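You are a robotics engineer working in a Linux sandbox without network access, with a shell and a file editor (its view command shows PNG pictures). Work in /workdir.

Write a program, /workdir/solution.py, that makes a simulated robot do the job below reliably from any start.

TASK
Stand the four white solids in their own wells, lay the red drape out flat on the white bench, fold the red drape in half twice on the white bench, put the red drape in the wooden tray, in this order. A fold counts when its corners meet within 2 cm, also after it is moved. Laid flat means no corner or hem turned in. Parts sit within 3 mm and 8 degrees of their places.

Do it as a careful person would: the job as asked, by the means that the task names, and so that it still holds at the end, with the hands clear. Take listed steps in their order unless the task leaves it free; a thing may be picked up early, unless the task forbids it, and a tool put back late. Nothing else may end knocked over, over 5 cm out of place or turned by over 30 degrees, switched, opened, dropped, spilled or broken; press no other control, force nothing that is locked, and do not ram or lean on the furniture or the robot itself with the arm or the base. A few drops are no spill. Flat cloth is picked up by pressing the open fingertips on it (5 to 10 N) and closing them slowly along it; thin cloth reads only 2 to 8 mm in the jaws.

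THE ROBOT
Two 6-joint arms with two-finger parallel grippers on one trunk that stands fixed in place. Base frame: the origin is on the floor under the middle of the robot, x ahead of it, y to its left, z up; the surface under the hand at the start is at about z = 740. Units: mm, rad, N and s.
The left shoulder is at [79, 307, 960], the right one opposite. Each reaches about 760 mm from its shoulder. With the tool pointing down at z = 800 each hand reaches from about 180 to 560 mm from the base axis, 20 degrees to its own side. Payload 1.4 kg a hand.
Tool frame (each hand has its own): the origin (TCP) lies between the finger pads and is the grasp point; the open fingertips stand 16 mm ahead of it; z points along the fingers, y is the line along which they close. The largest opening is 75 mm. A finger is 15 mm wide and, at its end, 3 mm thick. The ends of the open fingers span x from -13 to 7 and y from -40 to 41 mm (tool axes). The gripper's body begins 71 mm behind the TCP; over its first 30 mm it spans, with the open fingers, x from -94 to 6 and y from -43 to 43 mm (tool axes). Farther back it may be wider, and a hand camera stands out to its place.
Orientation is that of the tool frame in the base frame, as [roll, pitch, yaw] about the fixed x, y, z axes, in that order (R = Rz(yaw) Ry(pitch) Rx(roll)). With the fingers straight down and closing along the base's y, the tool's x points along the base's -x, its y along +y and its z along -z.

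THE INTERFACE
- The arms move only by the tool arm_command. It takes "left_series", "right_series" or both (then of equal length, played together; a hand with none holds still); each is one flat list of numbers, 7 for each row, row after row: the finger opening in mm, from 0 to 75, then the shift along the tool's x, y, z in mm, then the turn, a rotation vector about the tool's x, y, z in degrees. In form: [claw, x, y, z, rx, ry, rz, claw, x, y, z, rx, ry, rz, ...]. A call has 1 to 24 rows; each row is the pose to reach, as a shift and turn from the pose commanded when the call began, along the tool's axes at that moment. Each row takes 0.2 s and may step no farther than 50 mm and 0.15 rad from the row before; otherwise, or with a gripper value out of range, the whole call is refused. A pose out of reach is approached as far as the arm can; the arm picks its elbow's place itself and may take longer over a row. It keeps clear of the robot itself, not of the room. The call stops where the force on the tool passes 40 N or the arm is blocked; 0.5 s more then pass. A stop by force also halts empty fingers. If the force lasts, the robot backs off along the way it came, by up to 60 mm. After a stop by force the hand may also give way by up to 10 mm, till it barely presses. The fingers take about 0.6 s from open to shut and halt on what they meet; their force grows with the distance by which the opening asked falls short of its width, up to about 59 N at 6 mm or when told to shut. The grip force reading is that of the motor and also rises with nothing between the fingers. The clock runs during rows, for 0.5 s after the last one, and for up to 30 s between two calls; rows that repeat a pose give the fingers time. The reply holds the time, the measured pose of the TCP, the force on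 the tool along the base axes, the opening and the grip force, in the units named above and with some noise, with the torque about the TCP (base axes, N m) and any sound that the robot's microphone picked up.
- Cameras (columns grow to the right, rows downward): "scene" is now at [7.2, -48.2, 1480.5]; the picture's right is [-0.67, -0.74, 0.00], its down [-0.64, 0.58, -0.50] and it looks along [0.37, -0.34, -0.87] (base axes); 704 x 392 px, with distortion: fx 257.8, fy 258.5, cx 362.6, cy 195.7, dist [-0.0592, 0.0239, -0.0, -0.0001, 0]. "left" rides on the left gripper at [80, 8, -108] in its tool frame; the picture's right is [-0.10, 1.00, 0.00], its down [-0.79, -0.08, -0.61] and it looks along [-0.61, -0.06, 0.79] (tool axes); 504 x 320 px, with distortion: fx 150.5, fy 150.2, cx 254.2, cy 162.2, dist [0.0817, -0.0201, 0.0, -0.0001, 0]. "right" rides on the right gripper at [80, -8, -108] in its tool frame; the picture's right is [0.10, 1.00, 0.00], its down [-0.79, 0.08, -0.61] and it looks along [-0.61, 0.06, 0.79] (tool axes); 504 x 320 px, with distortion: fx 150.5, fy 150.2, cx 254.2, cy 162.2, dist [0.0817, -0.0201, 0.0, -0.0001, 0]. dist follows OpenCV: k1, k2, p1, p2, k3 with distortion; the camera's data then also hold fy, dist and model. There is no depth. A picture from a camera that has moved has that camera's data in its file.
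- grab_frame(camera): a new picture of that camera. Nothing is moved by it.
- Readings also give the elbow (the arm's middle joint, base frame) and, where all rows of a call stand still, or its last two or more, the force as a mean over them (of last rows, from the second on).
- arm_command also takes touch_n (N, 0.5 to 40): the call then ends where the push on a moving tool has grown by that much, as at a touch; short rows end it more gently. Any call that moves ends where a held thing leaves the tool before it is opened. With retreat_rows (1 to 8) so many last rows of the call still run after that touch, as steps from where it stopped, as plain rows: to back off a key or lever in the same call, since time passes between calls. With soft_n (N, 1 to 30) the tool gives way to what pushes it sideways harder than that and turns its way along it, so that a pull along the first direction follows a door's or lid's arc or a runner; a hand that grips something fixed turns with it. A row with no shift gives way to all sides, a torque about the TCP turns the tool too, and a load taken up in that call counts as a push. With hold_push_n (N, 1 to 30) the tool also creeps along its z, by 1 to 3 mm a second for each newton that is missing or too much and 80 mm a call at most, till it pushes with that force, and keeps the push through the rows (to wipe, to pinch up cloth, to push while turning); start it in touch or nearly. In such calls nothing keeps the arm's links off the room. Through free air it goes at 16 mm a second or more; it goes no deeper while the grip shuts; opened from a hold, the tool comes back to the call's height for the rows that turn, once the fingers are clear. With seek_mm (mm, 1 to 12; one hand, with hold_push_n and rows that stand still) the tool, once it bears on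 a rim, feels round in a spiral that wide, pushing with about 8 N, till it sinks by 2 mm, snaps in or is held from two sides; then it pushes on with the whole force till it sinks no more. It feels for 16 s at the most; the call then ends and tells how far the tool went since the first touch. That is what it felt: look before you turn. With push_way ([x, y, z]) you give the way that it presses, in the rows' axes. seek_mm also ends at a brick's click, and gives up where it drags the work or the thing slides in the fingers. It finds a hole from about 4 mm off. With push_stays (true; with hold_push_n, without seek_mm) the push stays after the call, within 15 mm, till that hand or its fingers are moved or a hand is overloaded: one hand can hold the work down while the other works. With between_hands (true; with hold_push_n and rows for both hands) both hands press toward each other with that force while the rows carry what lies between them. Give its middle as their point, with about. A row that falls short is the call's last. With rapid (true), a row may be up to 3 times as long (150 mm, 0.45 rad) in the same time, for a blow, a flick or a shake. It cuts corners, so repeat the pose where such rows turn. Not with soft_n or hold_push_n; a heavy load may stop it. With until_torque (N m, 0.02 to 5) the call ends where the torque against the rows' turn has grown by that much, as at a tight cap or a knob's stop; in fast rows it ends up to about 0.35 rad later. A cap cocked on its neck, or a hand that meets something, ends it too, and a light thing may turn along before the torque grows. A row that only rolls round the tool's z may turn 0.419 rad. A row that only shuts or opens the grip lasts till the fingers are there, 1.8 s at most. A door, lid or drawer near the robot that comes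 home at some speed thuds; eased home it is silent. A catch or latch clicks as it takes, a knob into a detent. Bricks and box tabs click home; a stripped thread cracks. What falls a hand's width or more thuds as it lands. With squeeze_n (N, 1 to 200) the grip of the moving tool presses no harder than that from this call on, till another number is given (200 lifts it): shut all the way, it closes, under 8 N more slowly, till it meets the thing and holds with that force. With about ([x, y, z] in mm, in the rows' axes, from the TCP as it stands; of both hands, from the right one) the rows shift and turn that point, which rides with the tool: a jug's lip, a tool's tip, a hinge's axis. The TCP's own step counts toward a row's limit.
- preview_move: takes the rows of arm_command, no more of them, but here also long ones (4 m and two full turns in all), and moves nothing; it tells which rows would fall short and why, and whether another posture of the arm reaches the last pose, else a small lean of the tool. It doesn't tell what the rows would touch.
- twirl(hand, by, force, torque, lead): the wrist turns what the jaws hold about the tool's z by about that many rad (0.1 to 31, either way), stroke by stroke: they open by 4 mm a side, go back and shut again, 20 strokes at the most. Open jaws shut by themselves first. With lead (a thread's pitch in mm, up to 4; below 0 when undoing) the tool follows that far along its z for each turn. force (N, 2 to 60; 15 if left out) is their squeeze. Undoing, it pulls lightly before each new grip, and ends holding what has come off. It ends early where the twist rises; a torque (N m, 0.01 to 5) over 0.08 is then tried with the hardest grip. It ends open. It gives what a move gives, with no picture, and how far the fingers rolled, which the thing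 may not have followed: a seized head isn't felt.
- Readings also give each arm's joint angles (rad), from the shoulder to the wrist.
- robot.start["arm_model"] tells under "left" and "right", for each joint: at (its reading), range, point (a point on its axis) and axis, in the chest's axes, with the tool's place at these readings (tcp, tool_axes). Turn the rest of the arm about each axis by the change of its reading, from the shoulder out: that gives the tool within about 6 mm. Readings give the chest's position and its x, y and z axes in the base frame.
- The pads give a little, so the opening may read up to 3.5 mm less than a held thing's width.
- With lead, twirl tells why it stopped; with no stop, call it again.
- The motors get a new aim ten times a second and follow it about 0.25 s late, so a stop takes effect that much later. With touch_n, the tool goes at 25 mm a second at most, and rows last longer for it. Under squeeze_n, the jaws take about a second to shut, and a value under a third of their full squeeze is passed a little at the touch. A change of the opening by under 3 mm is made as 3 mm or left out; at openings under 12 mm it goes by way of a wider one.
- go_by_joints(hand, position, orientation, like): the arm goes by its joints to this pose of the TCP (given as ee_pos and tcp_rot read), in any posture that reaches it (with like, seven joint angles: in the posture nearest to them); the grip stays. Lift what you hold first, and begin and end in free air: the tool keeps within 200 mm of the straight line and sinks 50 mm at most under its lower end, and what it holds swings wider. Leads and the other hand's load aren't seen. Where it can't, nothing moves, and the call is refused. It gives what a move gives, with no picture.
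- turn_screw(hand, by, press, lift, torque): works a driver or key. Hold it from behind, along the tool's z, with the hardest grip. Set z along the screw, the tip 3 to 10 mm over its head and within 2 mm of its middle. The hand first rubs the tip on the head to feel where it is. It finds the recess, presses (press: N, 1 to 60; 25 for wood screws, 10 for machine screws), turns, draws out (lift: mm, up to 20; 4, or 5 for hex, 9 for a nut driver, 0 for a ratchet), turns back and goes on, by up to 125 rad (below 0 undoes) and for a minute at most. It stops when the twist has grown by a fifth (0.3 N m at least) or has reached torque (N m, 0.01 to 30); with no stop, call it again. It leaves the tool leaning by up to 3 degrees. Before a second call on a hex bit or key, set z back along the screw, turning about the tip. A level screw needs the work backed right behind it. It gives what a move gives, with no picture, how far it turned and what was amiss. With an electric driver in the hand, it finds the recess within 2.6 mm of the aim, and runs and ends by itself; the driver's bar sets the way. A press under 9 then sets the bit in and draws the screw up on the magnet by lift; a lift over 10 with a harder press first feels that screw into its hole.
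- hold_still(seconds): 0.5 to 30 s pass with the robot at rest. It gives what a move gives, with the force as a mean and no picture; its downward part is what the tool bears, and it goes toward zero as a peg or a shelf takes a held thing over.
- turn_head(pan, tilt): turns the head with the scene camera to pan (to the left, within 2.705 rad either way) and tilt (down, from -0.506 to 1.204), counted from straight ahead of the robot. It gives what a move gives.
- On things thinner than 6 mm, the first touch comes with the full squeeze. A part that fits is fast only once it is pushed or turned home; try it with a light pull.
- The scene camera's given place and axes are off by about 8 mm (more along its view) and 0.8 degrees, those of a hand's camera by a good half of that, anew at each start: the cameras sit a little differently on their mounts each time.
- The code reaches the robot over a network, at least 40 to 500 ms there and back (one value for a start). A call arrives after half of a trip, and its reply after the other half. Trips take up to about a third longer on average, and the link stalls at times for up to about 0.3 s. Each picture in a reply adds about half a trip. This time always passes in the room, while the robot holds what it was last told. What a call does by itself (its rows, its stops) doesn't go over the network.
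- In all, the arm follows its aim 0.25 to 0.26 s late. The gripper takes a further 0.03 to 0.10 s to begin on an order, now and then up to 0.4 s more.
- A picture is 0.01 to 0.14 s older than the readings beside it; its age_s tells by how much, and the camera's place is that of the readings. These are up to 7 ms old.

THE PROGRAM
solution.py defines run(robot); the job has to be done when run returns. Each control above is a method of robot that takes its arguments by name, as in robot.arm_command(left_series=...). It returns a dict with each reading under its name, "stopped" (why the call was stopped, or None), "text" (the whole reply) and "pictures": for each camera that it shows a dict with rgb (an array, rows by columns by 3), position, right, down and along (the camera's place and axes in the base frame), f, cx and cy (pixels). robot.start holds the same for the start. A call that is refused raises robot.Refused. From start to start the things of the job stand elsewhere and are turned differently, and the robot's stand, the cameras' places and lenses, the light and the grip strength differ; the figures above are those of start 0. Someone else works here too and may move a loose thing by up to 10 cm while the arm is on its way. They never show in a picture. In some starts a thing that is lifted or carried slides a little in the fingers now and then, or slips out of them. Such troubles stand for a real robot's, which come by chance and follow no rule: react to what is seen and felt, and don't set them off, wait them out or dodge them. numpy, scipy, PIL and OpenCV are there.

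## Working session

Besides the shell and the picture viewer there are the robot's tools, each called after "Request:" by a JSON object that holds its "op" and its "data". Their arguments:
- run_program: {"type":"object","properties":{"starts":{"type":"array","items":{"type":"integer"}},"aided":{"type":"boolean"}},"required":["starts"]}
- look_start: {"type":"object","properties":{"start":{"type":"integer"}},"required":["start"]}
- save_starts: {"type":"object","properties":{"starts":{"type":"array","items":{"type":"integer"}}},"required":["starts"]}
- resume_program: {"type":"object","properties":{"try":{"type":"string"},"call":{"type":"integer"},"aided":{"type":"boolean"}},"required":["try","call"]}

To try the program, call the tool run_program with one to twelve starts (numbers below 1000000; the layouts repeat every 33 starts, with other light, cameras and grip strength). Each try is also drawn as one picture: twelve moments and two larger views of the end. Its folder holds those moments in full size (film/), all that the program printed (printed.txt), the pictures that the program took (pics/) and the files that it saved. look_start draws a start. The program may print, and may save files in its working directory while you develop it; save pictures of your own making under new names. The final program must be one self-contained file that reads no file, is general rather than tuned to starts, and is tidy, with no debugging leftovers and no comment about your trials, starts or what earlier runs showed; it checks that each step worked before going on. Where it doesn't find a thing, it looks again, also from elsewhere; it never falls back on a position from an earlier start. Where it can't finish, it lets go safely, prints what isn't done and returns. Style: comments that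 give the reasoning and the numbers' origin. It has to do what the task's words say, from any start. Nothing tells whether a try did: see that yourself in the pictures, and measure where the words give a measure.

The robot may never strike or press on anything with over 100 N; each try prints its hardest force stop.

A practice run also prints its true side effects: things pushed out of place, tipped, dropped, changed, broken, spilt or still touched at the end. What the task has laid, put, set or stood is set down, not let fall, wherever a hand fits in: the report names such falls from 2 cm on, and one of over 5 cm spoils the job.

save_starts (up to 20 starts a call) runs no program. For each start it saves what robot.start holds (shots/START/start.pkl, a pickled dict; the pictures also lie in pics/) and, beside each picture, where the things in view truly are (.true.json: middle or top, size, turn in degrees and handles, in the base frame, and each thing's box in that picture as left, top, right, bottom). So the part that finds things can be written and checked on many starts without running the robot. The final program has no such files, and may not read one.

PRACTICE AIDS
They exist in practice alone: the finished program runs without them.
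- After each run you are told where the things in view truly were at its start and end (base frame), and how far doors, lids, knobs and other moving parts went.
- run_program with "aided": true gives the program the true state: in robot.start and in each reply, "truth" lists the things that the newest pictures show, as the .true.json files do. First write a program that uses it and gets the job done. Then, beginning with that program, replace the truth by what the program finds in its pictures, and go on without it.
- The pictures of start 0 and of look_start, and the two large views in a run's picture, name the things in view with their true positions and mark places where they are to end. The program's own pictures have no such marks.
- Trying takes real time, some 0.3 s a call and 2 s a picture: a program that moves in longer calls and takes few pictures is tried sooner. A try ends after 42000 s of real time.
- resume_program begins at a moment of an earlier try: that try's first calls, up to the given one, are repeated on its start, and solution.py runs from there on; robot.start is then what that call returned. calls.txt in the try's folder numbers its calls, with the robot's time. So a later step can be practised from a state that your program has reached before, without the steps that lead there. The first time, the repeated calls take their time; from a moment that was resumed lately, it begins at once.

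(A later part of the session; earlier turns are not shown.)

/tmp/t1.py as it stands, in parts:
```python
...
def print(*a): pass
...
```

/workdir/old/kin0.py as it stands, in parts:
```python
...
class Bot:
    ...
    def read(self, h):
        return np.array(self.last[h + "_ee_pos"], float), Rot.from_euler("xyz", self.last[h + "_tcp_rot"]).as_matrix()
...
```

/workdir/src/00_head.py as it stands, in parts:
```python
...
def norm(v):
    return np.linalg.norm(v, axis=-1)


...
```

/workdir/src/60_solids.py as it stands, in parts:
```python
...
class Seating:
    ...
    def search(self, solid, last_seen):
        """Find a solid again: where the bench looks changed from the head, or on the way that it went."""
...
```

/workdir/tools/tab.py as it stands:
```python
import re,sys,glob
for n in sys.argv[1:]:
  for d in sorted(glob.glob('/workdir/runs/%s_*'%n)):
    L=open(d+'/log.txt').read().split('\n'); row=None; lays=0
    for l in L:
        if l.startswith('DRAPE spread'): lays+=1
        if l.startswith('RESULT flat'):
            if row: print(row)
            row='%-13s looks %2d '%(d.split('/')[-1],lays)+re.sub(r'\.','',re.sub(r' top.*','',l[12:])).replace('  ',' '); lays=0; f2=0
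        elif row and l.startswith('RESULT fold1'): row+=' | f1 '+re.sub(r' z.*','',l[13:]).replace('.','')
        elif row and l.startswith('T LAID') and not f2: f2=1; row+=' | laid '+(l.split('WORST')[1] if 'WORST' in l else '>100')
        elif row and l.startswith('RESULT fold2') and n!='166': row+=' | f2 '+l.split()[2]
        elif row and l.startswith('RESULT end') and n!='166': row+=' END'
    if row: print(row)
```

```bash
cd /workdir && cat src/70_see_drape.py; cat tools/states.py; cat tools/near.py
```

```text
# ---------------------------------------------------------- seeing the drape

CLOTH_Z = BENCH_Z + 1.5
OUTLINE_STEP = 2.0
ZOOM = 3  # outlines are traced in a picture enlarged so many times


def cloth_mask(view):
    """The drape in the enlarged picture, cut where its colour is half blended with the ground's."""
    # This mix of the colours is near zero for white, grey, wood and blue alike.
    redness = view.colour @ np.float32([1, -2, 1])
    core = cv2.morphologyEx(np.uint8(view.red & (redness > 0.05)), cv2.MORPH_OPEN, disc(1))
    share = redness / np.maximum(cv2.dilate(cv2.blur(redness, (3, 3)), disc(2)), 0.05)
    share = np.maximum(share * cv2.dilate(core, disc(2)), cv2.erode(core, disc(1)))
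    return np.uint8(cv2.resize(share, None, fx=ZOOM, fy=ZOOM, interpolation=cv2.INTER_LINEAR) > 0.5)


def fit_line(points):
    """A point on the best line, its direction from the first point on, and the scatter about it."""
    middle = points.mean(0)
    _, spread, axes = np.linalg.svd(points - middle, full_matrices=False)
    return middle, axes[0] * np.sign(axes[0] @ (points[-1] - points[0])), spread[1] / len(points) ** 0.5


def crossing(one, other):
    """Where two fitted lines meet."""
    return one[0] + one[1] * np.linalg.lstsq(np.array([one[1], -other[1]]).T, other[0] - one[0], rcond=None)[0][0]


class Tip:
    """A place where an outline juts out, with the two edges that lead away from it."""

    def __init__(self, outline, index):
        self.index = index
        runs = [outline.run(index, way * DRAPE) for way in (1, -1)]
        # The picture's blur rounds off the first few millimetres.
        lines = [fit_line(run[3:22]) for run in runs]
        _, self.hems, scatters = zip(*lines)
        self.angle = np.arccos(np.clip(np.dot(*self.hems), -1, 1))
        self.bluntness = norm(crossing(*lines) - runs[0][0])
        self.p = crossing(*lines) if self.bluntness < 7 else runs[0][0]
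        self.scatter = max(scatters)
        self.lengths = [self.smooth_length(run) for run in runs]
        inside = self.p + np.mgrid[8:41:4, 8:41:4].reshape(2, -1).T @ np.array(self.hems)
        self.roughness = np.log(sample(outline.view.grey, outline.view.project(inside)) + 0.02).std()
        doubts = [(self.angle - np.pi / 2) / 0.2, self.bluntness / 10, self.scatter / 1.0, self.roughness / 0.1,
                  60 / sum(self.lengths)]
        self.cornerness = 1 / (1 + np.square(doubts).sum() ** 2)

    @staticmethod
    def smooth_length(run):
        """How far an edge goes on without a kink."""
        ways = unit(run[10:] - run[3:-7])
        kinks = np.append((ways[7:] * ways[:-7]).sum(1) < np.cos(0.4), True)
        return (kinks.argmax() + 12) * OUTLINE_STEP


class Outline:
    """The drape's outline in a view, as points on the bench, anticlockwise."""

    def __init__(self, view):
        self.view = view
        contours = cv2.findContours(cloth_mask(view), cv2.RETR_EXTERNAL, cv2.CHAIN_APPROX_NONE)[0]
        contour = max(contours, key=cv2.contourArea, default=())
        if len(contour) < 60 * ZOOM:
            raise Failed("the drape is not to be seen")
        points = view.on_plane((contour[:, 0] + 0.5) / ZOOM - 0.5, CLOTH_Z)
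        points = np.clip(np.mean([np.roll(points, k, 0) for k in range(-2, 3)], 0), -1200, 1200)
        area = cv2.contourArea(np.float32(points[:, :2]), oriented=True)
        points, self.area = points[::1 if area > 0 else -1], abs(area)
        way = np.cumsum(norm(points - np.roll(points, 1, 0)))
        stops = np.arange(0, way[-1], OUTLINE_STEP)
        self.points = np.array([np.interp(stops, way, k, period=way[-1]) for k in points.T]).T

    def run(self, index, length):
        """The points from index on for so many mm, clockwise if that is below zero."""
        steps = np.sign(length) * np.arange(abs(length) / OUTLINE_STEP)
        return self.points[(index + steps.astype(int)) % len(self.points)]

    def tips(self):
        ahead, behind = (unit(np.roll(self.points, k, 0) - self.points) for k in (-9, 9))
        turn = np.arctan2(np.cross(ahead, behind)[:, 2], -(ahead * behind).sum(1))
        sharpest = turn >= np.max([np.roll(turn, k) for k in range(-9, 10)], 0)
        # Where the robot cuts the outline off, one of its dark parts lies right beside it.
        robot = np.uint8((self.view.open == 0) & ~self.view.red & (self.view.grey < 0.5))
        seen = sample(cv2.dilate(robot, disc(3)), self.view.project(self.points)) == 0
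        return [Tip(self, i) for i in np.flatnonzero(sharpest & seen & (turn > 0.45))]

    def end(self, way):
        """The tip that lies farthest that way."""
        return Tip(self, (self.points @ way).argmax())

    def chord(self, place, way):
        """The first and the last point of the outline on the line that runs through a place that way."""
        off = abs((self.points - place) @ np.cross(UP, way))
        points = self.points[off < off.min() + OUTLINE_STEP]
        return points[np.argsort(points @ way)[[0, -1]]]

    def lack(self, place):
        """How far a place lies outside the outline."""
        return -cv2.pointPolygonTest(np.float32(self.points[:, :2]), tuple(place[:2]), True)

    def agreement(self, view, place):
        """How well another view agrees on the cloth round a place: its overlap over the union."""
        spots = at_height(place, CLOTH_Z) + np.mgrid[-90:91:6, -90:91:6, 0:1].reshape(3, -1).T
        (was_red, was_bare), (is_red, is_bare) = (sample(np.dstack([v.red & v.open, v.bench]), v.project(spots)).T
                                                  for v in (self.view, view))
        overlap = (was_red & is_red).sum() + 1
        return overlap / (overlap + (was_red & is_bare | was_bare & is_red).sum())

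    def edge(self, place, out, along):
        """How far beyond a place the edge lies that faces out, over the 50 mm that follow along it; or None."""
        normals = np.cross(unit(np.roll(self.points, -4, 0) - np.roll(self.points, 4, 0)), UP)
        bare = sample(self.view.open, self.view.project(self.points + 3 * normals)) > 0
        beyond, aside = (self.points - place) @ out, (self.points - place) @ along
        beyond = beyond[bare & (normals @ out > 0.85) & (abs(beyond) < 30) & (abs(aside - 25) < 25)]
        return np.median(beyond) if len(beyond) > 5 else None


class Quad:
    """Four corners fitted to an outline, anticlockwise from the far left one as seen along yaw."""

    def __init__(self, outline, yaw):
        self.outline = outline
        box = cv2.boxPoints(cv2.minAreaRect(np.float32(outline.points[:, :2])))
        ways = sorted(box - box.mean(0), key=lambda way: (heading(way) - yaw) % (2 * np.pi))
        # Each corner is the point that lies farthest out between the box's two sides there.
        ends = [(outline.points[:, :2] @ (unit(way - ways[i - 1]) + unit(way - ways[i - 3]))).argmax()
                for i, way in enumerate(ways)]
        runs = [outline.run(a, max(30, (b - a) % len(outline.points)) * OUTLINE_STEP)
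                for a, b in zip(ends, np.roll(ends, -1))]
        # The sides' ends are left out, so that a corner that is turned in is found where it belongs.
        self.corners = np.array([crossing(*(fit_line(run[len(run) // 9:len(run) * 2 // 5])
                                            for run in (runs[i - 1][::-1], runs[i]))) for i in range(4)])
        sides = np.roll(self.corners, -1, 0) - self.corners
        self.p, self.lengths, self.out = self.corners.mean(0), norm(sides), np.cross(unit(sides), UP)
        self.middles = self.corners + sides / 2
        self.blunt = np.array([outline.lack(corner) for corner in self.corners])
        self.waves = np.array([abs((run[len(run) // 9:-len(run) // 9] - corner) @ out).max()
                               for run, corner, out in zip(runs, self.corners, self.out)])
        print("   quad", self.p[:2], "len", self.lengths, "blunt", self.blunt, "waves", self.waves, "area %.3f" % (outline.area / DRAPE ** 2))  # dev
exec(open('/workdir/tools/cells.py').read())
import builtins,re
def print(*a): pass
def is_corner(p): return ''
def restore(run,call):
    d=pickle.load(open("/workdir/runs/%s/keep_%03d.pkl"%(run,call),"rb")); r=R0(); r.start=pickle.load(open("/workdir/shots/0/start.pkl","rb")); c=Cell(r)
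    for o,s in zip(c.arms+list(c.cameras.values()),d["arms"]+d["cams"]): o.__dict__.update(s)
    for k,s in d["things"].items(): o=copy.copy(HOLDER); o.__dict__.update(s); setattr(c,k,o)
    shapes={s.name:s for s in SOLIDS+[HOLDER,TRAY]}
    c.solids={k:shapes[k].at(*v) for k,v in d["solids"].items()}; c.homes={k:shapes[k].at(*v) for k,v in d["homes"].items()}; c.seated=d["seated"]
    return c,d["more"]
def spreads(runs):
    for d in sorted(sum([glob.glob('/workdir/runs/%s_start*'%r) for r in runs],[])):
        yield d.split('/')[-1],sorted(glob.glob(d+'/dbg_*spread.pkl'),key=lambda f:int(f.split('_')[-2]))
def state(run,f):
    c,more=restore(run,int(f.split('_')[-2])); v,_,_,T=load_dbg(f); c.heap=find_heap(v); s=Spreading(Hands(c)); s.site=SHEET.at(*more['site']); s.by_hem=more.get('by_hem',0)
    return c,s,v,T
say=builtins.print
"""near.py cols px half files: the camera's own view, cropped round the mean of the true corners"""
import sys
exec(open('/workdir/tools/lib.py').read())
cols,px,half=map(int,sys.argv[1:4]); ims=[]
for f in sys.argv[4:]:
    v,_,_,T=load_dbg(f[:-4]+'.pkl'); o=np.array(T['red drape']['own_corners'],float)
    o1=o[norm(o-o[norm(o-v.p).argmin()])<100]
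    c=v.project(o1.mean(0)[None])[0]; k=px/(2*half)
    im=cv2.warpAffine(np.uint8(np.clip(v.colour[...,::-1],0,1.1)**.7*235),np.array([[k,0,px/2-k*c[0]],[0,k,px/2-k*c[1]]]),(px,px),flags=cv2.INTER_CUBIC)
    for i,u in enumerate(v.project(o)): cv2.circle(im,tuple(int(x) for x in np.clip((u-c)*k+px/2,-9999,9999)),2,[(0,255,0),(255,0,0),(0,255,255),(255,255,0)][i],-1)
    cv2.putText(im,f.split('start')[1].replace('dbg_','')[:-4],(3,12),0,.4,(0,160,0)); ims.append(im)
ims+=[np.zeros_like(ims[0])]*(-len(ims)%cols)
cv2.imwrite('/workdir/v/a.png',np.vstack([np.hstack(ims[i:i+cols]) for i in range(0,len(ims),cols)]))
```

```bash
cd /workdir && python3 - <<'EOF'
import glob,re
import numpy as np
rows=[]
for d in sorted(glob.glob('runs/16[356]_*')):
    L=open(d+'/log.txt').read().split('\n'); st=0; hang=None
    for l in L:
        if l.startswith('   packet'): st=1; hang=None
        if st and l.startswith('T hang '): hang=l
        if st and hang and (l.startswith('T folded') or l.startswith('T LAID')):
            g=lambda l:np.array([[int(v) for v in re.search(' %s (\S+)'%k,l).group(1).split(',')] for k in 'xyz'])
            h,f=g(hang),g(l); tips=re.findall(r'tip (\S+) w(\S+)',hang); t=np.array([[int(v) for v in a.split(',')] for a,_ in tips])
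            o=np.argsort(h[0]); w=max(np.linalg.norm(f[:,i]-f[:,j]) for i in range(4) for j in range(4))
            rows.append((w,'%-12s %3d | hang x %s y %s z %s w %s | laid x %s y %s z %s %s'%(d[5:].replace('start',''),w,h[0,o]-t[:,0].mean().astype(int),h[1,o]-t[1,1],h[2,o]-t[1,2]+200,[w for _,w in tips],f[0,o],f[1,o],f[2,o],o)))
            st=0
for w,r in sorted(rows): print(re.sub(r'\s+',' ',r).replace("'",''))
EOF
```

```text
166_25 11 | hang x [-22 -3 41 46] y [-36 -47 -46 -55] z [19 11 19 25] w [2.2, 3.0] | laid x [67 76 76 77] y [-102 -98 -96 -100] z [1 1 4 5] [3 2 1 0]
163_17 11 | hang x [-10 -9 -9 9] y [-12 -12 -12 -18] z [11 10 14 20] w [2.0, 3.1] | laid x [57 63 62 63] y [-109 -118 -110 -118] z [1 4 2 5] [2 0 3 1]
163_29 11 | hang x [-20 -3 3 10] y [-13 -8 -12 -16] z [14 13 15 21] w [2.0, 3.2] | laid x [62 68 72 72] y [-109 -104 -109 -109] z [1 3 6 7] [2 3 0 1]
163_22 11 | hang x [-6 -5 17 26] y [-15 -14 -14 -23] z [11 11 16 20] w [2.2, 2.9] | laid x [63 74 72 71] y [-103 -99 -97 -101] z [1 1 2 6] [3 2 1 0]
165_73 11 | hang x [-31 -16 17 22] y [-10 -17 -8 -22] z [23 16 19 23] w [2.9, 3.6] | laid x [31 39 41 39] y [-68 -68 -63 -68] z [1 6 5 9] [1 2 3 0]
165_82 12 | hang x [-10 -2 10 16] y [-14 -16 -17 -20] z [22 17 24 30] w [2.7, 3.0] | laid x [48 60 60 57] y [-112 -111 -113 -114] z [1 1 1 3] [2 1 0 3]
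163_12 12 | hang x [-37 -19 10 14] y [-18 -15 -14 -21] z [21 20 18 25] w [2.7, 3.0] | laid x [67 77 78 77] y [-99 -93 -96 -99] z [1 1 2 8] [2 3 0 1]
165_90 12 | hang x [-36 -11 14 20] y [-15 -14 -14 -18] z [24 16 19 25] w [2.1, 3.5] | laid x [59 69 70 69] y [-104 -98 -102 -105] z [1 1 6 6] [0 3 2 1]
166_93 13 | hang x [-27 -14 20 30] y [-34 -43 -53 -60] z [18 16 25 29] w [2.0, 2.9] | laid x [59 71 68 71] y [-101 -95 -102 -100] z [1 1 1 6] [3 2 1 0]
163_25 13 | hang x [-7 14 17 21] y [-18 -14 -8 -10] z [ 8 8 9 13] w [2.2, 2.6] | laid x [66 73 76 78] y [-104 -98 -95 -98] z [1 1 2 3] [2 3 0 1]
166_22 16 | hang x [-18 -16 26 33] y [-47 -46 -53 -62] z [19 16 25 28] w [1.8, 2.5] | laid x [61 72 70 76] y [-108 -103 -103 -104] z [1 2 3 6] [3 2 1 0]
163_0 16 | hang x [-22 -17 -1 9] y [-20 -18 -27 -30] z [18 18 30 27] w [2.2, 3.0] | laid x [43 51 47 55] y [-74 -69 -85 -83] z [1 1 1 3] [2 3 0 1]
165_80 16 | hang x [-28 -21 0 0] y [-31 -26 -31 -29] z [21 23 24 23] w [2.1, 2.9] | laid x [50 56 66 62] y [-115 -112 -111 -113] z [1 1 3 3] [2 3 1 0]
165_97 16 | hang x [-37 5 20 28] y [-18 -19 -15 -24] z [19 19 15 26] w [2.2, 2.6] | laid x [59 69 73 70] y [-101 -96 -93 -101] z [1 1 5 6] [0 3 2 1]
163_4 16 | hang x [-22 -16 17 27] y [-28 -30 -20 -28] z [22 20 24 27] w [1.6, 2.2] | laid x [57 63 68 67] y [-106 -107 -96 -107] z [1 1 9 7] [3 2 1 0]
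163_21 17 | hang x [-7 -7 14 43] y [-22 -28 -30 -23] z [17 13 23 25] w [1.7, 2.5] | laid x [61 67 71 72] y [-108 -107 -105 -101] z [ 1 1 1 12] [3 2 1 0]
166_12 17 | hang x [-27 -11 17 27] y [-45 -43 -34 -44] z [27 27 24 36] w [2.7, 2.7] | laid x [69 71 77 79] y [-102 -96 -87 -89] z [1 1 3 4] [2 3 0 1]
163_26 17 | hang x [-20 -12 0 3] y [-18 -20 -16 -21] z [21 18 19 25] w [2.2, 2.9] | laid x [56 68 71 73] y [-106 -103 -100 -102] z [1 1 2 2] [2 3 0 1]
165_84 18 | hang x [ 8 15 16 30] y [-11 -12 -9 -6] z [16 17 17 30] w [2.6, 3.0] | laid x [57 64 63 56] y [-112 -111 -110 -104] z [ 1 1 6 16] [0 3 2 1]
165_96 18 | hang x [-39 -5 -4 -3] y [-14 -15 -11 -12] z [23 34 17 17] w [2.8, 3.0] | laid x [48 52 65 65] y [-116 -119 -108 -113] z [1 2 1 2] [2 1 3 0]
166_74 19 | hang x [-45 -21 37 64] y [-16 -51 -51 -46] z [37 29 30 38] w [2.2, 2.9] | laid x [64 73 80 81] y [-99 -93 -88 -90] z [1 2 2 6] [3 2 1 0]
165_77 25 | hang x [-25 -14 -10 27] y [-28 -22 -22 -9] z [16 19 12 30] w [2.1, 2.5] | laid x [60 64 74 60] y [-99 -95 -93 -78] z [ 1 1 2 16] [2 1 0 3]
166_29 27 | hang x [-37 -11 30 38] y [-47 -50 -50 -35] z [26 27 24 38] w [2.2, 2.7] | laid x [52 52 65 58] y [-122 -120 -115 -99] z [ 1 3 4 14] [2 3 0 1]
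165_73 29 | hang x [-16 -15 18 37] y [-11 -7 -3 -13] z [17 16 7 31] w [2.2, 1.8] | laid x [54 62 75 53] y [-81 -75 -62 -76] z [ 1 1 3 17] [0 3 2 1]
166_80 31 | hang x [-3 9 34 53] y [-67 -46 -65 -47] z [31 40 34 48] w [1.9, 2.2] | laid x [67 60 76 63] y [-109 -88 -105 -92] z [ 1 2 7 27] [2 3 0 1]
165_72 32 | hang x [-32 -23 10 44] y [-21 -26 -34 -36] z [35 17 25 29] w [2.0, 2.3] | laid x [46 72 77 76] y [ -95 -106 -106 -107] z [0 1 1 5] [3 2 1 0]
165_77 35 | hang x [-8 -4 18 23] y [-14 -31 -14 -9] z [13 30 13 19] w [2.2, 2.6] | laid x [52 45 71 64] y [ -84 -119 -106 -104] z [1 1 6 6] [3 2 0 1]
163_8 35 | hang x [-13 -13 -2 0] y [-39 -38 -22 -27] z [34 32 8 22] w [1.8, 2.4] | laid x [59 49 83 78] y [-108 -108 -97 -99] z [1 1 1 2] [3 2 0 1]
165_74 36 | hang x [-32 -26 5 16] y [-26 -25 -17 -27] z [20 18 18 24] w [2.2, 3.2] | laid x [38 68 69 69] y [-79 -95 -92 -94] z [ 1 8 8 12] [3 2 1 0]
166_82 39 | hang x [-31 -29 21 50] y [-19 -34 -55 -44] z [30 25 34 44] w [2.4, 3.3] | laid x [36 64 61 57] y [ -83 -106 -113 -113] z [ 1 1 1 12] [3 2 1 0]
166_26 42 | hang x [-38 -25 -16 -6] y [-53 -52 -69 -57] z [36 8 41 43] w [2.2, 2.2] | laid x [57 72 65 66] y [-112 -78 -120 -116] z [1 1 4 5] [2 3 0 1]
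165_93 57 | hang x [-30 4 17 29] y [-12 -9 -10 -16] z [15 13 14 19] w [2.2, 2.4] | laid x [24 70 74 65] y [ -68 -94 -96 -104] z [1 1 1 4] [3 2 1 0]
166_0 82 | hang x [-19 -14 32 48] y [-15 -44 -51 -51] z [31 24 29 39] w [3.0, 3.3] | laid x [13 69 72 69] y [ -49 -107 -106 -105] z [7 1 1 5] [3 2 1 0]
165_82 160 | hang x [-72 -44 -12 4] y [135 47 -17 -27] z [15 13 16 26] w [2.1, 1.8] | laid x [ 46 104 67 67] y [ 54 -13 -105 -105] z [0 1 1 2] [3 0 2 1]
166_21 270 | hang x [-112 -45 -4 56] y [170 138 -47 -47] z [-27 -32 25 34] w [1.7, 2.2] | laid x [ 30 122 12 64] y [ 160 143 -63 -108] z [1 1 1 4] [2 1 3 0]<stdin>:10: SyntaxWarning: invalid escape sequence '\S'
```

```bash
cd /workdir && cat > tools/hist.py <<'EOF'
import glob,re,sys,ast
import numpy as np
for d in sorted(sum([glob.glob('/workdir/runs/%s'%a) for a in sys.argv[1:]],[])):
    out=[]; o=None
    for l in open(d+'/log.txt'):
        if l.startswith('DRAPE spread'):
            o=np.array(ast.literal_eval(re.search(r'(\[\[.*\]\])',l).group(1)),float); op=float(re.search(r'open (\S+)',l).group(1))
            s=np.linalg.norm(o-np.roll(o,-1,0),axis=1)
            out.append('\n   %.2f z%s'%(op,(o[:,2]-740).astype(int).tolist())+(' s%s'%(393-s).round().astype(int).tolist() if op>.85 else ''))
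        elif l.startswith('   quad') and out and op>.85 and ' b' not in out[-1] and not out[-1].startswith(' b') and out[-1].startswith('\n'):
            out.append(' b'+re.search(r'blunt (\[.*?\])',l).group(1).replace('. ',' ').replace('  ',' '))
        elif l.startswith('   agreement') and o is not None:
            p=np.array([float(x) for x in re.search(r'\[(.*?)\]',l).group(1).split()]); dd=np.linalg.norm(o[:,:2]-p,axis=1)
            out.append(' %s:%d@%d'%(l.split()[-1][:4],dd.argmin(),dd.min()))
        elif l.startswith('RESULT flat'): out.append(' FLAT'); break
    print(d.split('/')[-1]+''.join(out).replace(', ',' '))
EOF
python3 tools/hist.py '166_*' '165_start72' '165_start73' '165_start84' '165_start93' '165_start96'
```

```text
165_start72
   0.22 z[0 1 1 1] Corn:1@68 Pinc:2@28
   0.35 z[1 6 22 1] Corn:0@84 Corn:2@35
   0.40 z[2 1 18 2] Dab:0@88 Dab:3@55
   0.41 z[2 1 15 2] Diag:0@76 Diag:3@49
   0.52 z[4 1 1 12] Corn:1@81 Corn:2@98
   0.61 z[1 2 1 1] Diag:0@62 Diag:2@85
   0.97 z[4 1 3 12] s[9 9 24 18] b[4.1 0.1 7.3 7.4]
   0.98 z[1 1 1 12] s[5 1 14 8] FLAT
165_start73
   0.24 z[1 1 1 1] Corn:2@78 Corn:0@21
   0.44 z[1 1 1 1] Dab:2@32 Dab:3@31
   0.67 z[1 1 1 1] Corn:2@77 Corn:3@81
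   0.77 z[1 1 1 1] Corn:1@48 Corn:0@81
   0.83 z[2 1 2 1] Diag:2@88 Diag:3@82
   0.99 z[1 22 3 1] s[10 13 -1 0] b[-1.2 4.4 1.4 6.1]
   1.00 z[1 13 3 1] s[4 5 -1 0] FLAT
165_start84
   0.22 z[1 1 2 1] Corn:0@47 Pinc:2@14
   0.53 z[1 1 1 1] Diag:1@79 Diag:0@84
   0.80 z[3 1 2 5] Midd:1@135 Midd:0@118
   0.60 z[1 12 19 1] Corn:1@41 Corn:3@83
   0.75 z[1 1 13 2] Diag:1@75 Diag:0@84
   0.97 z[1 1 15 1] s[21 28 8 -1] b[ 3.1 11.5 1  2.1]
   0.99 z[1 1 6 1] s[16 19 0 -1] Midd:1@122 Midd:0@145
   0.70 z[3 2 1 1] Diag:2@82 Diag:3@84
   0.97 z[6 13 1 4] s[12 30 4 -2] b[1.2 3.7 0.5 1.9]
   0.98 z[3 12 1 2] s[6 17 4 -2] FLAT
165_start93
   0.24 z[1 2 1 1] Corn:1@70 Pinc:2@68
   0.48 z[1 1 16 1] Corn:1@74 Corn:2@33
   0.82 z[3 8 1 2] Diag:1@86 Diag:2@88
   0.99 z[4 14 7 1] s[4 0 1 1] b[2.3 5.3 5.4 4.1]
   0.98 z[4 14 4 1] s[4 2 2 4] FLAT
165_start96
   0.21 z[0 1 1 1] Corn:0@56 Pinc:2@20
   0.29 z[1 5 15 1] Dab:1@74 Dab:3@35
   0.33 z[1 11 15 1] Corn:1@38 Corn:0@81
   0.31 z[33 32 12 1] Corn:3@88 Corn:0@37
   0.26 z[1 1 25 1] Corn:2@67
   0.20 z[5 8 1 1] Dab:0@23 Dab:1@63
   0.23 z[2 8 2 1] Corn:2@58 Pinc:1@96
   0.38 z[1 17 1 7] Corn:2@25 Corn:0@78
   0.53 z[1 1 11 3] Corn:2@57 Corn:3@43
   0.64 z[1 1 10 3] Dab:1@35 Dab:0@19
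   0.81 z[1 1 9 7] Corn:1@64 Corn:2@84
   0.89 z[1 1 12 4] s[54 60 75 27] Corn:0@83 Corn:3@28
   0.78 z[3 24 1 8] Dab:1@47 Dab:2@33
   0.82 z[2 28 1 9] Diag:1@92 Diag:2@82
   0.96 z[5 25 1 1] s[10 12 67 37] b[ 7.7 12.6 -0.8 27.2]
   0.96 z[6 16 1 1] s[6 7 65 38] Midd:1@130 Midd:2@141
   0.69 z[1 17 4 12] Dab:0@33 Dab:3@34
   0.70 z[1 17 4 12] Diag:0@82 Diag:3@81
   0.97 z[1 1 8 23] s[21 6 9 8] b[ 1.4 0.9 0.8 -0.8]
   0.98 z[1 1 6 9] s[13 1 2 4] FLAT
166_start0
   0.23 z[1 1 8 1] Corn:1@70 Pinc:2@49
   0.62 z[1 3 1 1] Dab:0@36 Dab:3@17
   0.62 z[1 3 1 1] Diag:0@86 Diag:2@66
   0.98 z[1 1 2 1] s[7 8 18 19] b[ 3.3 6.3 15  2.6]
   0.98 z[1 1 2 1] s[4 8 21 20] Midd:0@139 Midd:3@124
   0.66 z[3 1 1 2] Dab:1@36 Dab:2@33
   0.67 z[3 1 1 2] Diag:0@82 Diag:2@83
   0.99 z[3 1 2 15] s[8 3 13 18] b[ 4.4 3.6 5.1 10.7]
   0.99 z[3 1 1 15] s[3 -1 21 18] FLAT
166_start12
   0.25 z[1 1 1 1] Corn:0@59 Pinc:2@40
   0.64 z[1 18 1 1] Dab:0@34 Dab:3@33
   0.65 z[1 19 1 1] Diag:0@82 Diag:3@83
   0.97 z[1 17 1 1] s[13 15 7 3] b[ 0.7 4.1 10.9 4.8]
   0.98 z[1 3 1 1] s[10 -2 4 6] FLAT
166_start21
   0.25 z[1 1 1 1] Corn:1@69 Pinc:2@48
   0.54 z[1 11 1 14] Corn:1@61 Corn:2@86
   0.82 z[3 1 1 12] Diag:1@86 Diag:2@88
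   0.99 z[2 3 4 1] s[4 3 0 0] b[4.5 2.3 6.6 2 ]
   0.99 z[2 2 1 1] s[1 4 -2 -1] FLAT
166_start22
   0.21 z[1 1 1 1] Corn:1@65 Pinc:2@39
   0.55 z[8 9 2 9] Corn:0@74 Corn:3@82
   0.73 z[13 1 1 10] Diag:1@87 Diag:2@87
   0.98 z[3 1 1 1] s[-1 -1 5 4] b[2.8 4.3 0.9 5.5]
   0.99 z[1 1 1 1] s[0 3 6 -2] FLAT
166_start25
   0.22 z[1 1 1 1] Corn:1@67 Pinc:2@34
   0.59 z[1 2 1 1] Diag:0@83 Diag:3@85
   0.97 z[1 1 2 1] s[36 13 1 0] Midd:0@142 Midd:3@132
   0.69 z[2 1 1 2] Dab:1@36 Dab:2@37
   0.69 z[2 1 1 2] Diag:1@84 Diag:2@88
   0.97 z[4 1 11 1] s[3 38 21 5] b[-0.5 7 11.1 4.8]
   0.99 z[4 1 9 2] s[3 11 4 1] Midd:1@143 Midd:2@133
   0.69 z[1 2 8 1] Diag:0@85 Diag:3@85
   0.93 z[6 1 10 1] s[51 4 2 6] Midd:0@112 Midd:3@135
   0.67 z[2 2 1 1] Dab:1@35 Dab:2@37
   0.67 z[2 2 2 1] Diag:0@79 Diag:2@87
   0.98 z[1 2 1 1] s[6 4 11 7] b[1 8.1 2.4 7.8]
   0.98 z[1 2 1 1] s[6 4 5 6] FLAT
166_start26
   0.29 z[1 1 1 1] Corn:0@69 Pinc:2@62
   0.62 z[1 2 2 5] Diag:0@83 Diag:3@90
   0.96 z[1 5 1 5] s[13 13 0 4] b[ 1.4 0.9 -0.4 5.5]
   0.97 z[1 1 1 4] s[3 7 0 2] FLAT
166_start29
   0.23 z[0 4 1 1] Corn:1@66 Pinc:2@39
   0.54 z[3 1 1 15] Corn:1@85 Corn:3@87
   0.67 z[4 1 1 5] Corn:1@87 Corn:2@82
   0.71 z[4 7 2 9] Corn:0@89 Corn:3@86
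   0.67 z[3 1 1 11] Corn:1@84 Corn:2@79
   0.72 z[4 1 1 8] Corn:0@88 Corn:3@85
   0.67 z[3 1 1 6] Corn:1@81 Corn:2@84
   0.72 z[12 22 2 9] Corn:0@85 Corn:3@85
   0.70 z[4 1 1 10] Diag:1@70 Diag:2@84
   0.98 z[1 1 5 1] s[18 12 2 10] b[ 1.2 13.6 1.8 5.9]
   0.99 z[1 1 4 1] s[20 16 0 1] Midd:1@123 Midd:2@138
   0.70 z[7 1 5 9] Diag:0@84 Diag:3@88
   0.99 z[1 10 1 9] s[20 14 2 3] b[6.6 1.7 3.8 5.9]
   0.99 z[1 9 1 9] s[20 11 -1 3] FLAT
166_start74
   0.22 z[1 1 1 1] Corn:1@73 Pinc:2@61
   0.46 z[2 1 1 1] Corn:1@78 Corn:3@58
   0.81 z[2 5 2 5] Diag:1@84 Diag:2@87
   0.99 z[2 5 1 19] s[3 -3 10 20] b[4.6 1.4 1.5 4.8]
   0.98 z[1 4 1 17] s[1 2 11 7] FLAT
166_start8
   0.22 z[1 1 1 1] Corn:1@69 Pinc:2@64
   0.61 z[1 2 2 2] Dab:0@32 Dab:3@24
   0.68 z[1 2 1 1] Diag:0@82 Diag:3@66
   0.90 z[13 1 1 2] s[16 101 87 72] Midd:0@109 Midd:3@103
   0.70 z[4 1 2 1] Diag:1@82 Diag:2@82
   0.98 z[1 1 2 19] s[1 0 13 30] b[ 4.3 3.4 -0.6 11.7]
   0.98 z[3 1 3 18] s[2 -1 16 16] Midd:1@136 Midd:2@145
   0.69 z[1 3 6 1] Diag:0@80 Diag:3@81
   0.91 z[7 1 1 9] s[68 4 31 37] Midd:0@76 Midd:3@111
   0.70 z[5 1 3 13] Diag:1@83 Diag:2@85
   0.98 z[2 1 1 10] s[2 1 28 36] b[ 3.1 1.7 0.4 14.4]
   0.98 z[1 1 1 13] s[0 2 27 24] Midd:1@134 Midd:2@138
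   0.70 z[2 2 2 1] Diag:0@83 Diag:3@77
   0.90 z[7 1 1 8] s[67 5 40 52] Midd:0@79 Midd:3@102
   0.69 z[1 5 1 1] Diag:1@84 Diag:2@84
   0.99 z[3 5 1 14] s[5 1 24 29] b[ 4.8 2.1 1.3 14.4]
   0.98 z[1 5 1 15] s[2 2 26 23] Midd:1@136 Midd:2@143
   0.70 z[2 6 2 9] Diag:0@83 Diag:3@82
   0.91 z[1 1 1 10] s[70 10 28 37] Midd:0@79 Midd:3@106
   0.67 z[2 8 2 11] Diag:1@85 Diag:2@84
166_start80
   0.21 z[0 1 2 1] Corn:0@59 Pinc:2@36
   0.65 z[1 14 1 3] Diag:0@84 Diag:3@87
   0.97 z[1 1 1 1] s[10 13 21 14] b[ 3.6 0.4 13.9 4.2]
   0.97 z[1 1 1 1] s[10 1 18 18] Midd:0@134 Midd:3@121
   0.64 z[1 1 1 2] Diag:1@66 Diag:2@88
   0.96 z[3 1 5 12] s[38 35 25 16] b[ 3.3 21  2.4 8.4]
   0.97 z[3 1 10 11] s[35 26 23 13] Midd:1@105 Midd:2@136
   0.70 z[1 1 10 1] Diag:0@85 Diag:3@85
   0.99 z[1 17 1 1] s[24 25 25 18] b[4.5 6.3 9.1 8 ]
   0.99 z[1 20 1 1] s[10 10 21 18] FLAT
166_start82
   0.25 z[1 1 1 4] Corn:1@67 Pinc:2@44
   0.56 z[1 5 1 0] Dab:0@37 Dab:3@27
   0.56 z[1 5 1 0] Diag:0@85 Diag:3@75
   0.97 z[1 11 4 1] s[35 3 7 15] b[-0.6 13.1 6.6 0.5]
   0.98 z[1 11 3 1] s[14 3 6 8] Midd:0@129 Midd:3@133
   0.68 z[2 1 1 2] Dab:1@37 Dab:2@34
   0.70 z[2 1 1 2] Diag:1@83 Diag:2@84
   0.98 z[11 3 2 13] s[5 4 25 14] b[9.6 4.9 3.7 3.2]
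   0.98 z[11 4 2 13] s[3 2 21 14] FLAT
166_start93
   0.24 z[1 2 1 1] Corn:1@68 Pinc:2@68
   0.45 z[1 4 1 1] Corn:1@63 Corn:2@80
   0.79 z[4 2 1 4] Diag:1@89 Diag:2@89
   0.98 z[3 3 1 1] s[-2 10 2 4] b[4.6 5.4 1.5 3.3]
   1.00 z[2 3 1 1] s[-2 1 -1 1] FLAT
```

```bash
cd /workdir
cat tools/lib.py; grep -n "LIFT =\|LEANS =\|CLEAR_Z =\|ARMS_APART =" src/*.py; grep -n "def " src/50_cell.py; sed -n '/def travel_all/,/def park/p;/def park/,/^    def [a-z_]*(.*$/p' src/50_cell.py; grep -n -A8 "^def tool_turn" src/*.py
```

```text
"""Loads the src modules for offline work."""
import glob,pickle,sys,json,time
sys.path.insert(0,'/workdir/tools')
from mont import mont
for _f in sorted(glob.glob('/workdir/src/[0-9]*.py')): exec(compile(open(_f).read(),_f,'exec'))
np.set_printoptions(precision=2,suppress=True,linewidth=170)
def bgr(v,scale=1):
    im=(np.clip(v.colour[...,::-1]*215,0,255)).astype(np.uint8)
    return cv2.resize(im,None,fx=scale,fy=scale,interpolation=cv2.INTER_CUBIC) if scale!=1 else im.copy()
def dots(im,uv,scale=1,col=(0,255,0),r=1):
    for u in np.asarray(uv).reshape(-1,2):
        if abs(u).max()<5000: cv2.circle(im,tuple(int(round(16*((x+.5)*scale-.5))) for x in u),int(16*r),col,-1,cv2.LINE_AA,4)
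    return im
def load_survey(f):
    st,out=pickle.load(open(f,'rb'))
    arms={h:Arm(h,st) for h in SIDE};cams={h:Camera(h,st,arms.get(h)) for h in ('scene','left','right')}
    V=[];T={t['name']:t for t in st['truth']}
    for o in out:
        if o['cam'] in arms: arms[o['cam']].drag=o['drag'];arms[o['cam']].width=75
        V.append(View(cams[o['cam']],o['pic']));T.update(o['truth'])
    return V,T,arms,cams

SHAPES={s.name:s for s in (CUBE,HEXAGON,CYLINDER,BALL,HOLDER,TRAY,BOARD)}
def show(*a,**k): pass
def miss(*a): return ''
def load_dbg(f):
    d=pickle.load(open(f,'rb')); v=View.__new__(View); v.__dict__.update(d['view']); v.colour=v.colour.astype(np.float32); v.grey=v.colour.mean(2); v.bench=v.open&v.white&(v.grey>0.38)
    return v,[SHAPES[n].at(p,R) for n,p,R in d['things'] if n in SHAPES],d['points'],d['truth']
src/20_motion.py:11:ARMS_APART = 25.0  # each arm may trail its command by some 10 mm
src/20_motion.py:13:LIFT = 95.0  # how far a hand comes straight down and goes straight up
src/20_motion.py:14:CLEAR_Z = BENCH_Z + 115  # a hand above this passes over everything on the bench
src/50_cell.py:3:LEANS = sorted(np.radians(np.arange(-55, 56, 5)), key=abs)
7:def find_bench(views, middle, yaws):
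19:def find_furnishing(view):
32:def find_heap(view):
45:def room_round(thing, others):
47:    def beyond(a, b):
53:def spread_out(arm, poses, count):
66:    def __init__(self, point, yaw, width):
69:    def pose(self, thing, lean):
77:    def __init__(self, robot):
87:    def look(self, arm=None):
92:    def wall_gap(self, centres, radii):
96:    def edge_gap(self, points):
100:    def nearest_arm(self, p):
103:    def obstacles(self, but=None):
107:    def ease(self, arm, p, R, balls, obstacles):
124:    def viewpoints(self, arm, target, nearest, count):
140:    def inspect(self, arm, target, nearest, count):
152:    def overview(self):
166:    def survey(self):
186:    def refind(self, thing, view, hiding=()):
194:    def note_moved(self, thing, to):
199:    def glance(self):
212:    def neighbours(self, thing):
216:    def handles(self, thing):
231:    def shift_plan(self, thing, goal):
247:    def shift(self, thing, goal):
266:    def slide(self, thing, goal, arm, handle, lean):
src/10_kin.py:66:def tool_turn(yaw, lean=0.0):
src/10_kin.py-67-    """Fingers down and closing across the heading yaw, their tips leaning toward it."""
src/10_kin.py-68-    return rz(yaw) @ ry(np.pi - lean)
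src/10_kin.py-69-
src/10_kin.py-70-
src/10_kin.py-71-def hand_balls(claw):
src/10_kin.py-72-    """Balls (x, y, z, radius in the tool frame) that cover the fingers, their roots, body and camera."""
src/10_kin.py-73-    # Cuts through a finger: z, the x of its sloping edge, half its thickness.
src/10_kin.py-74-    cuts = [(15, -8, 1), (2, -17, 2), (-12, -26, 3), (-26, -36, 5), (-40, -45, 8), (-58, -58, 11)]
```

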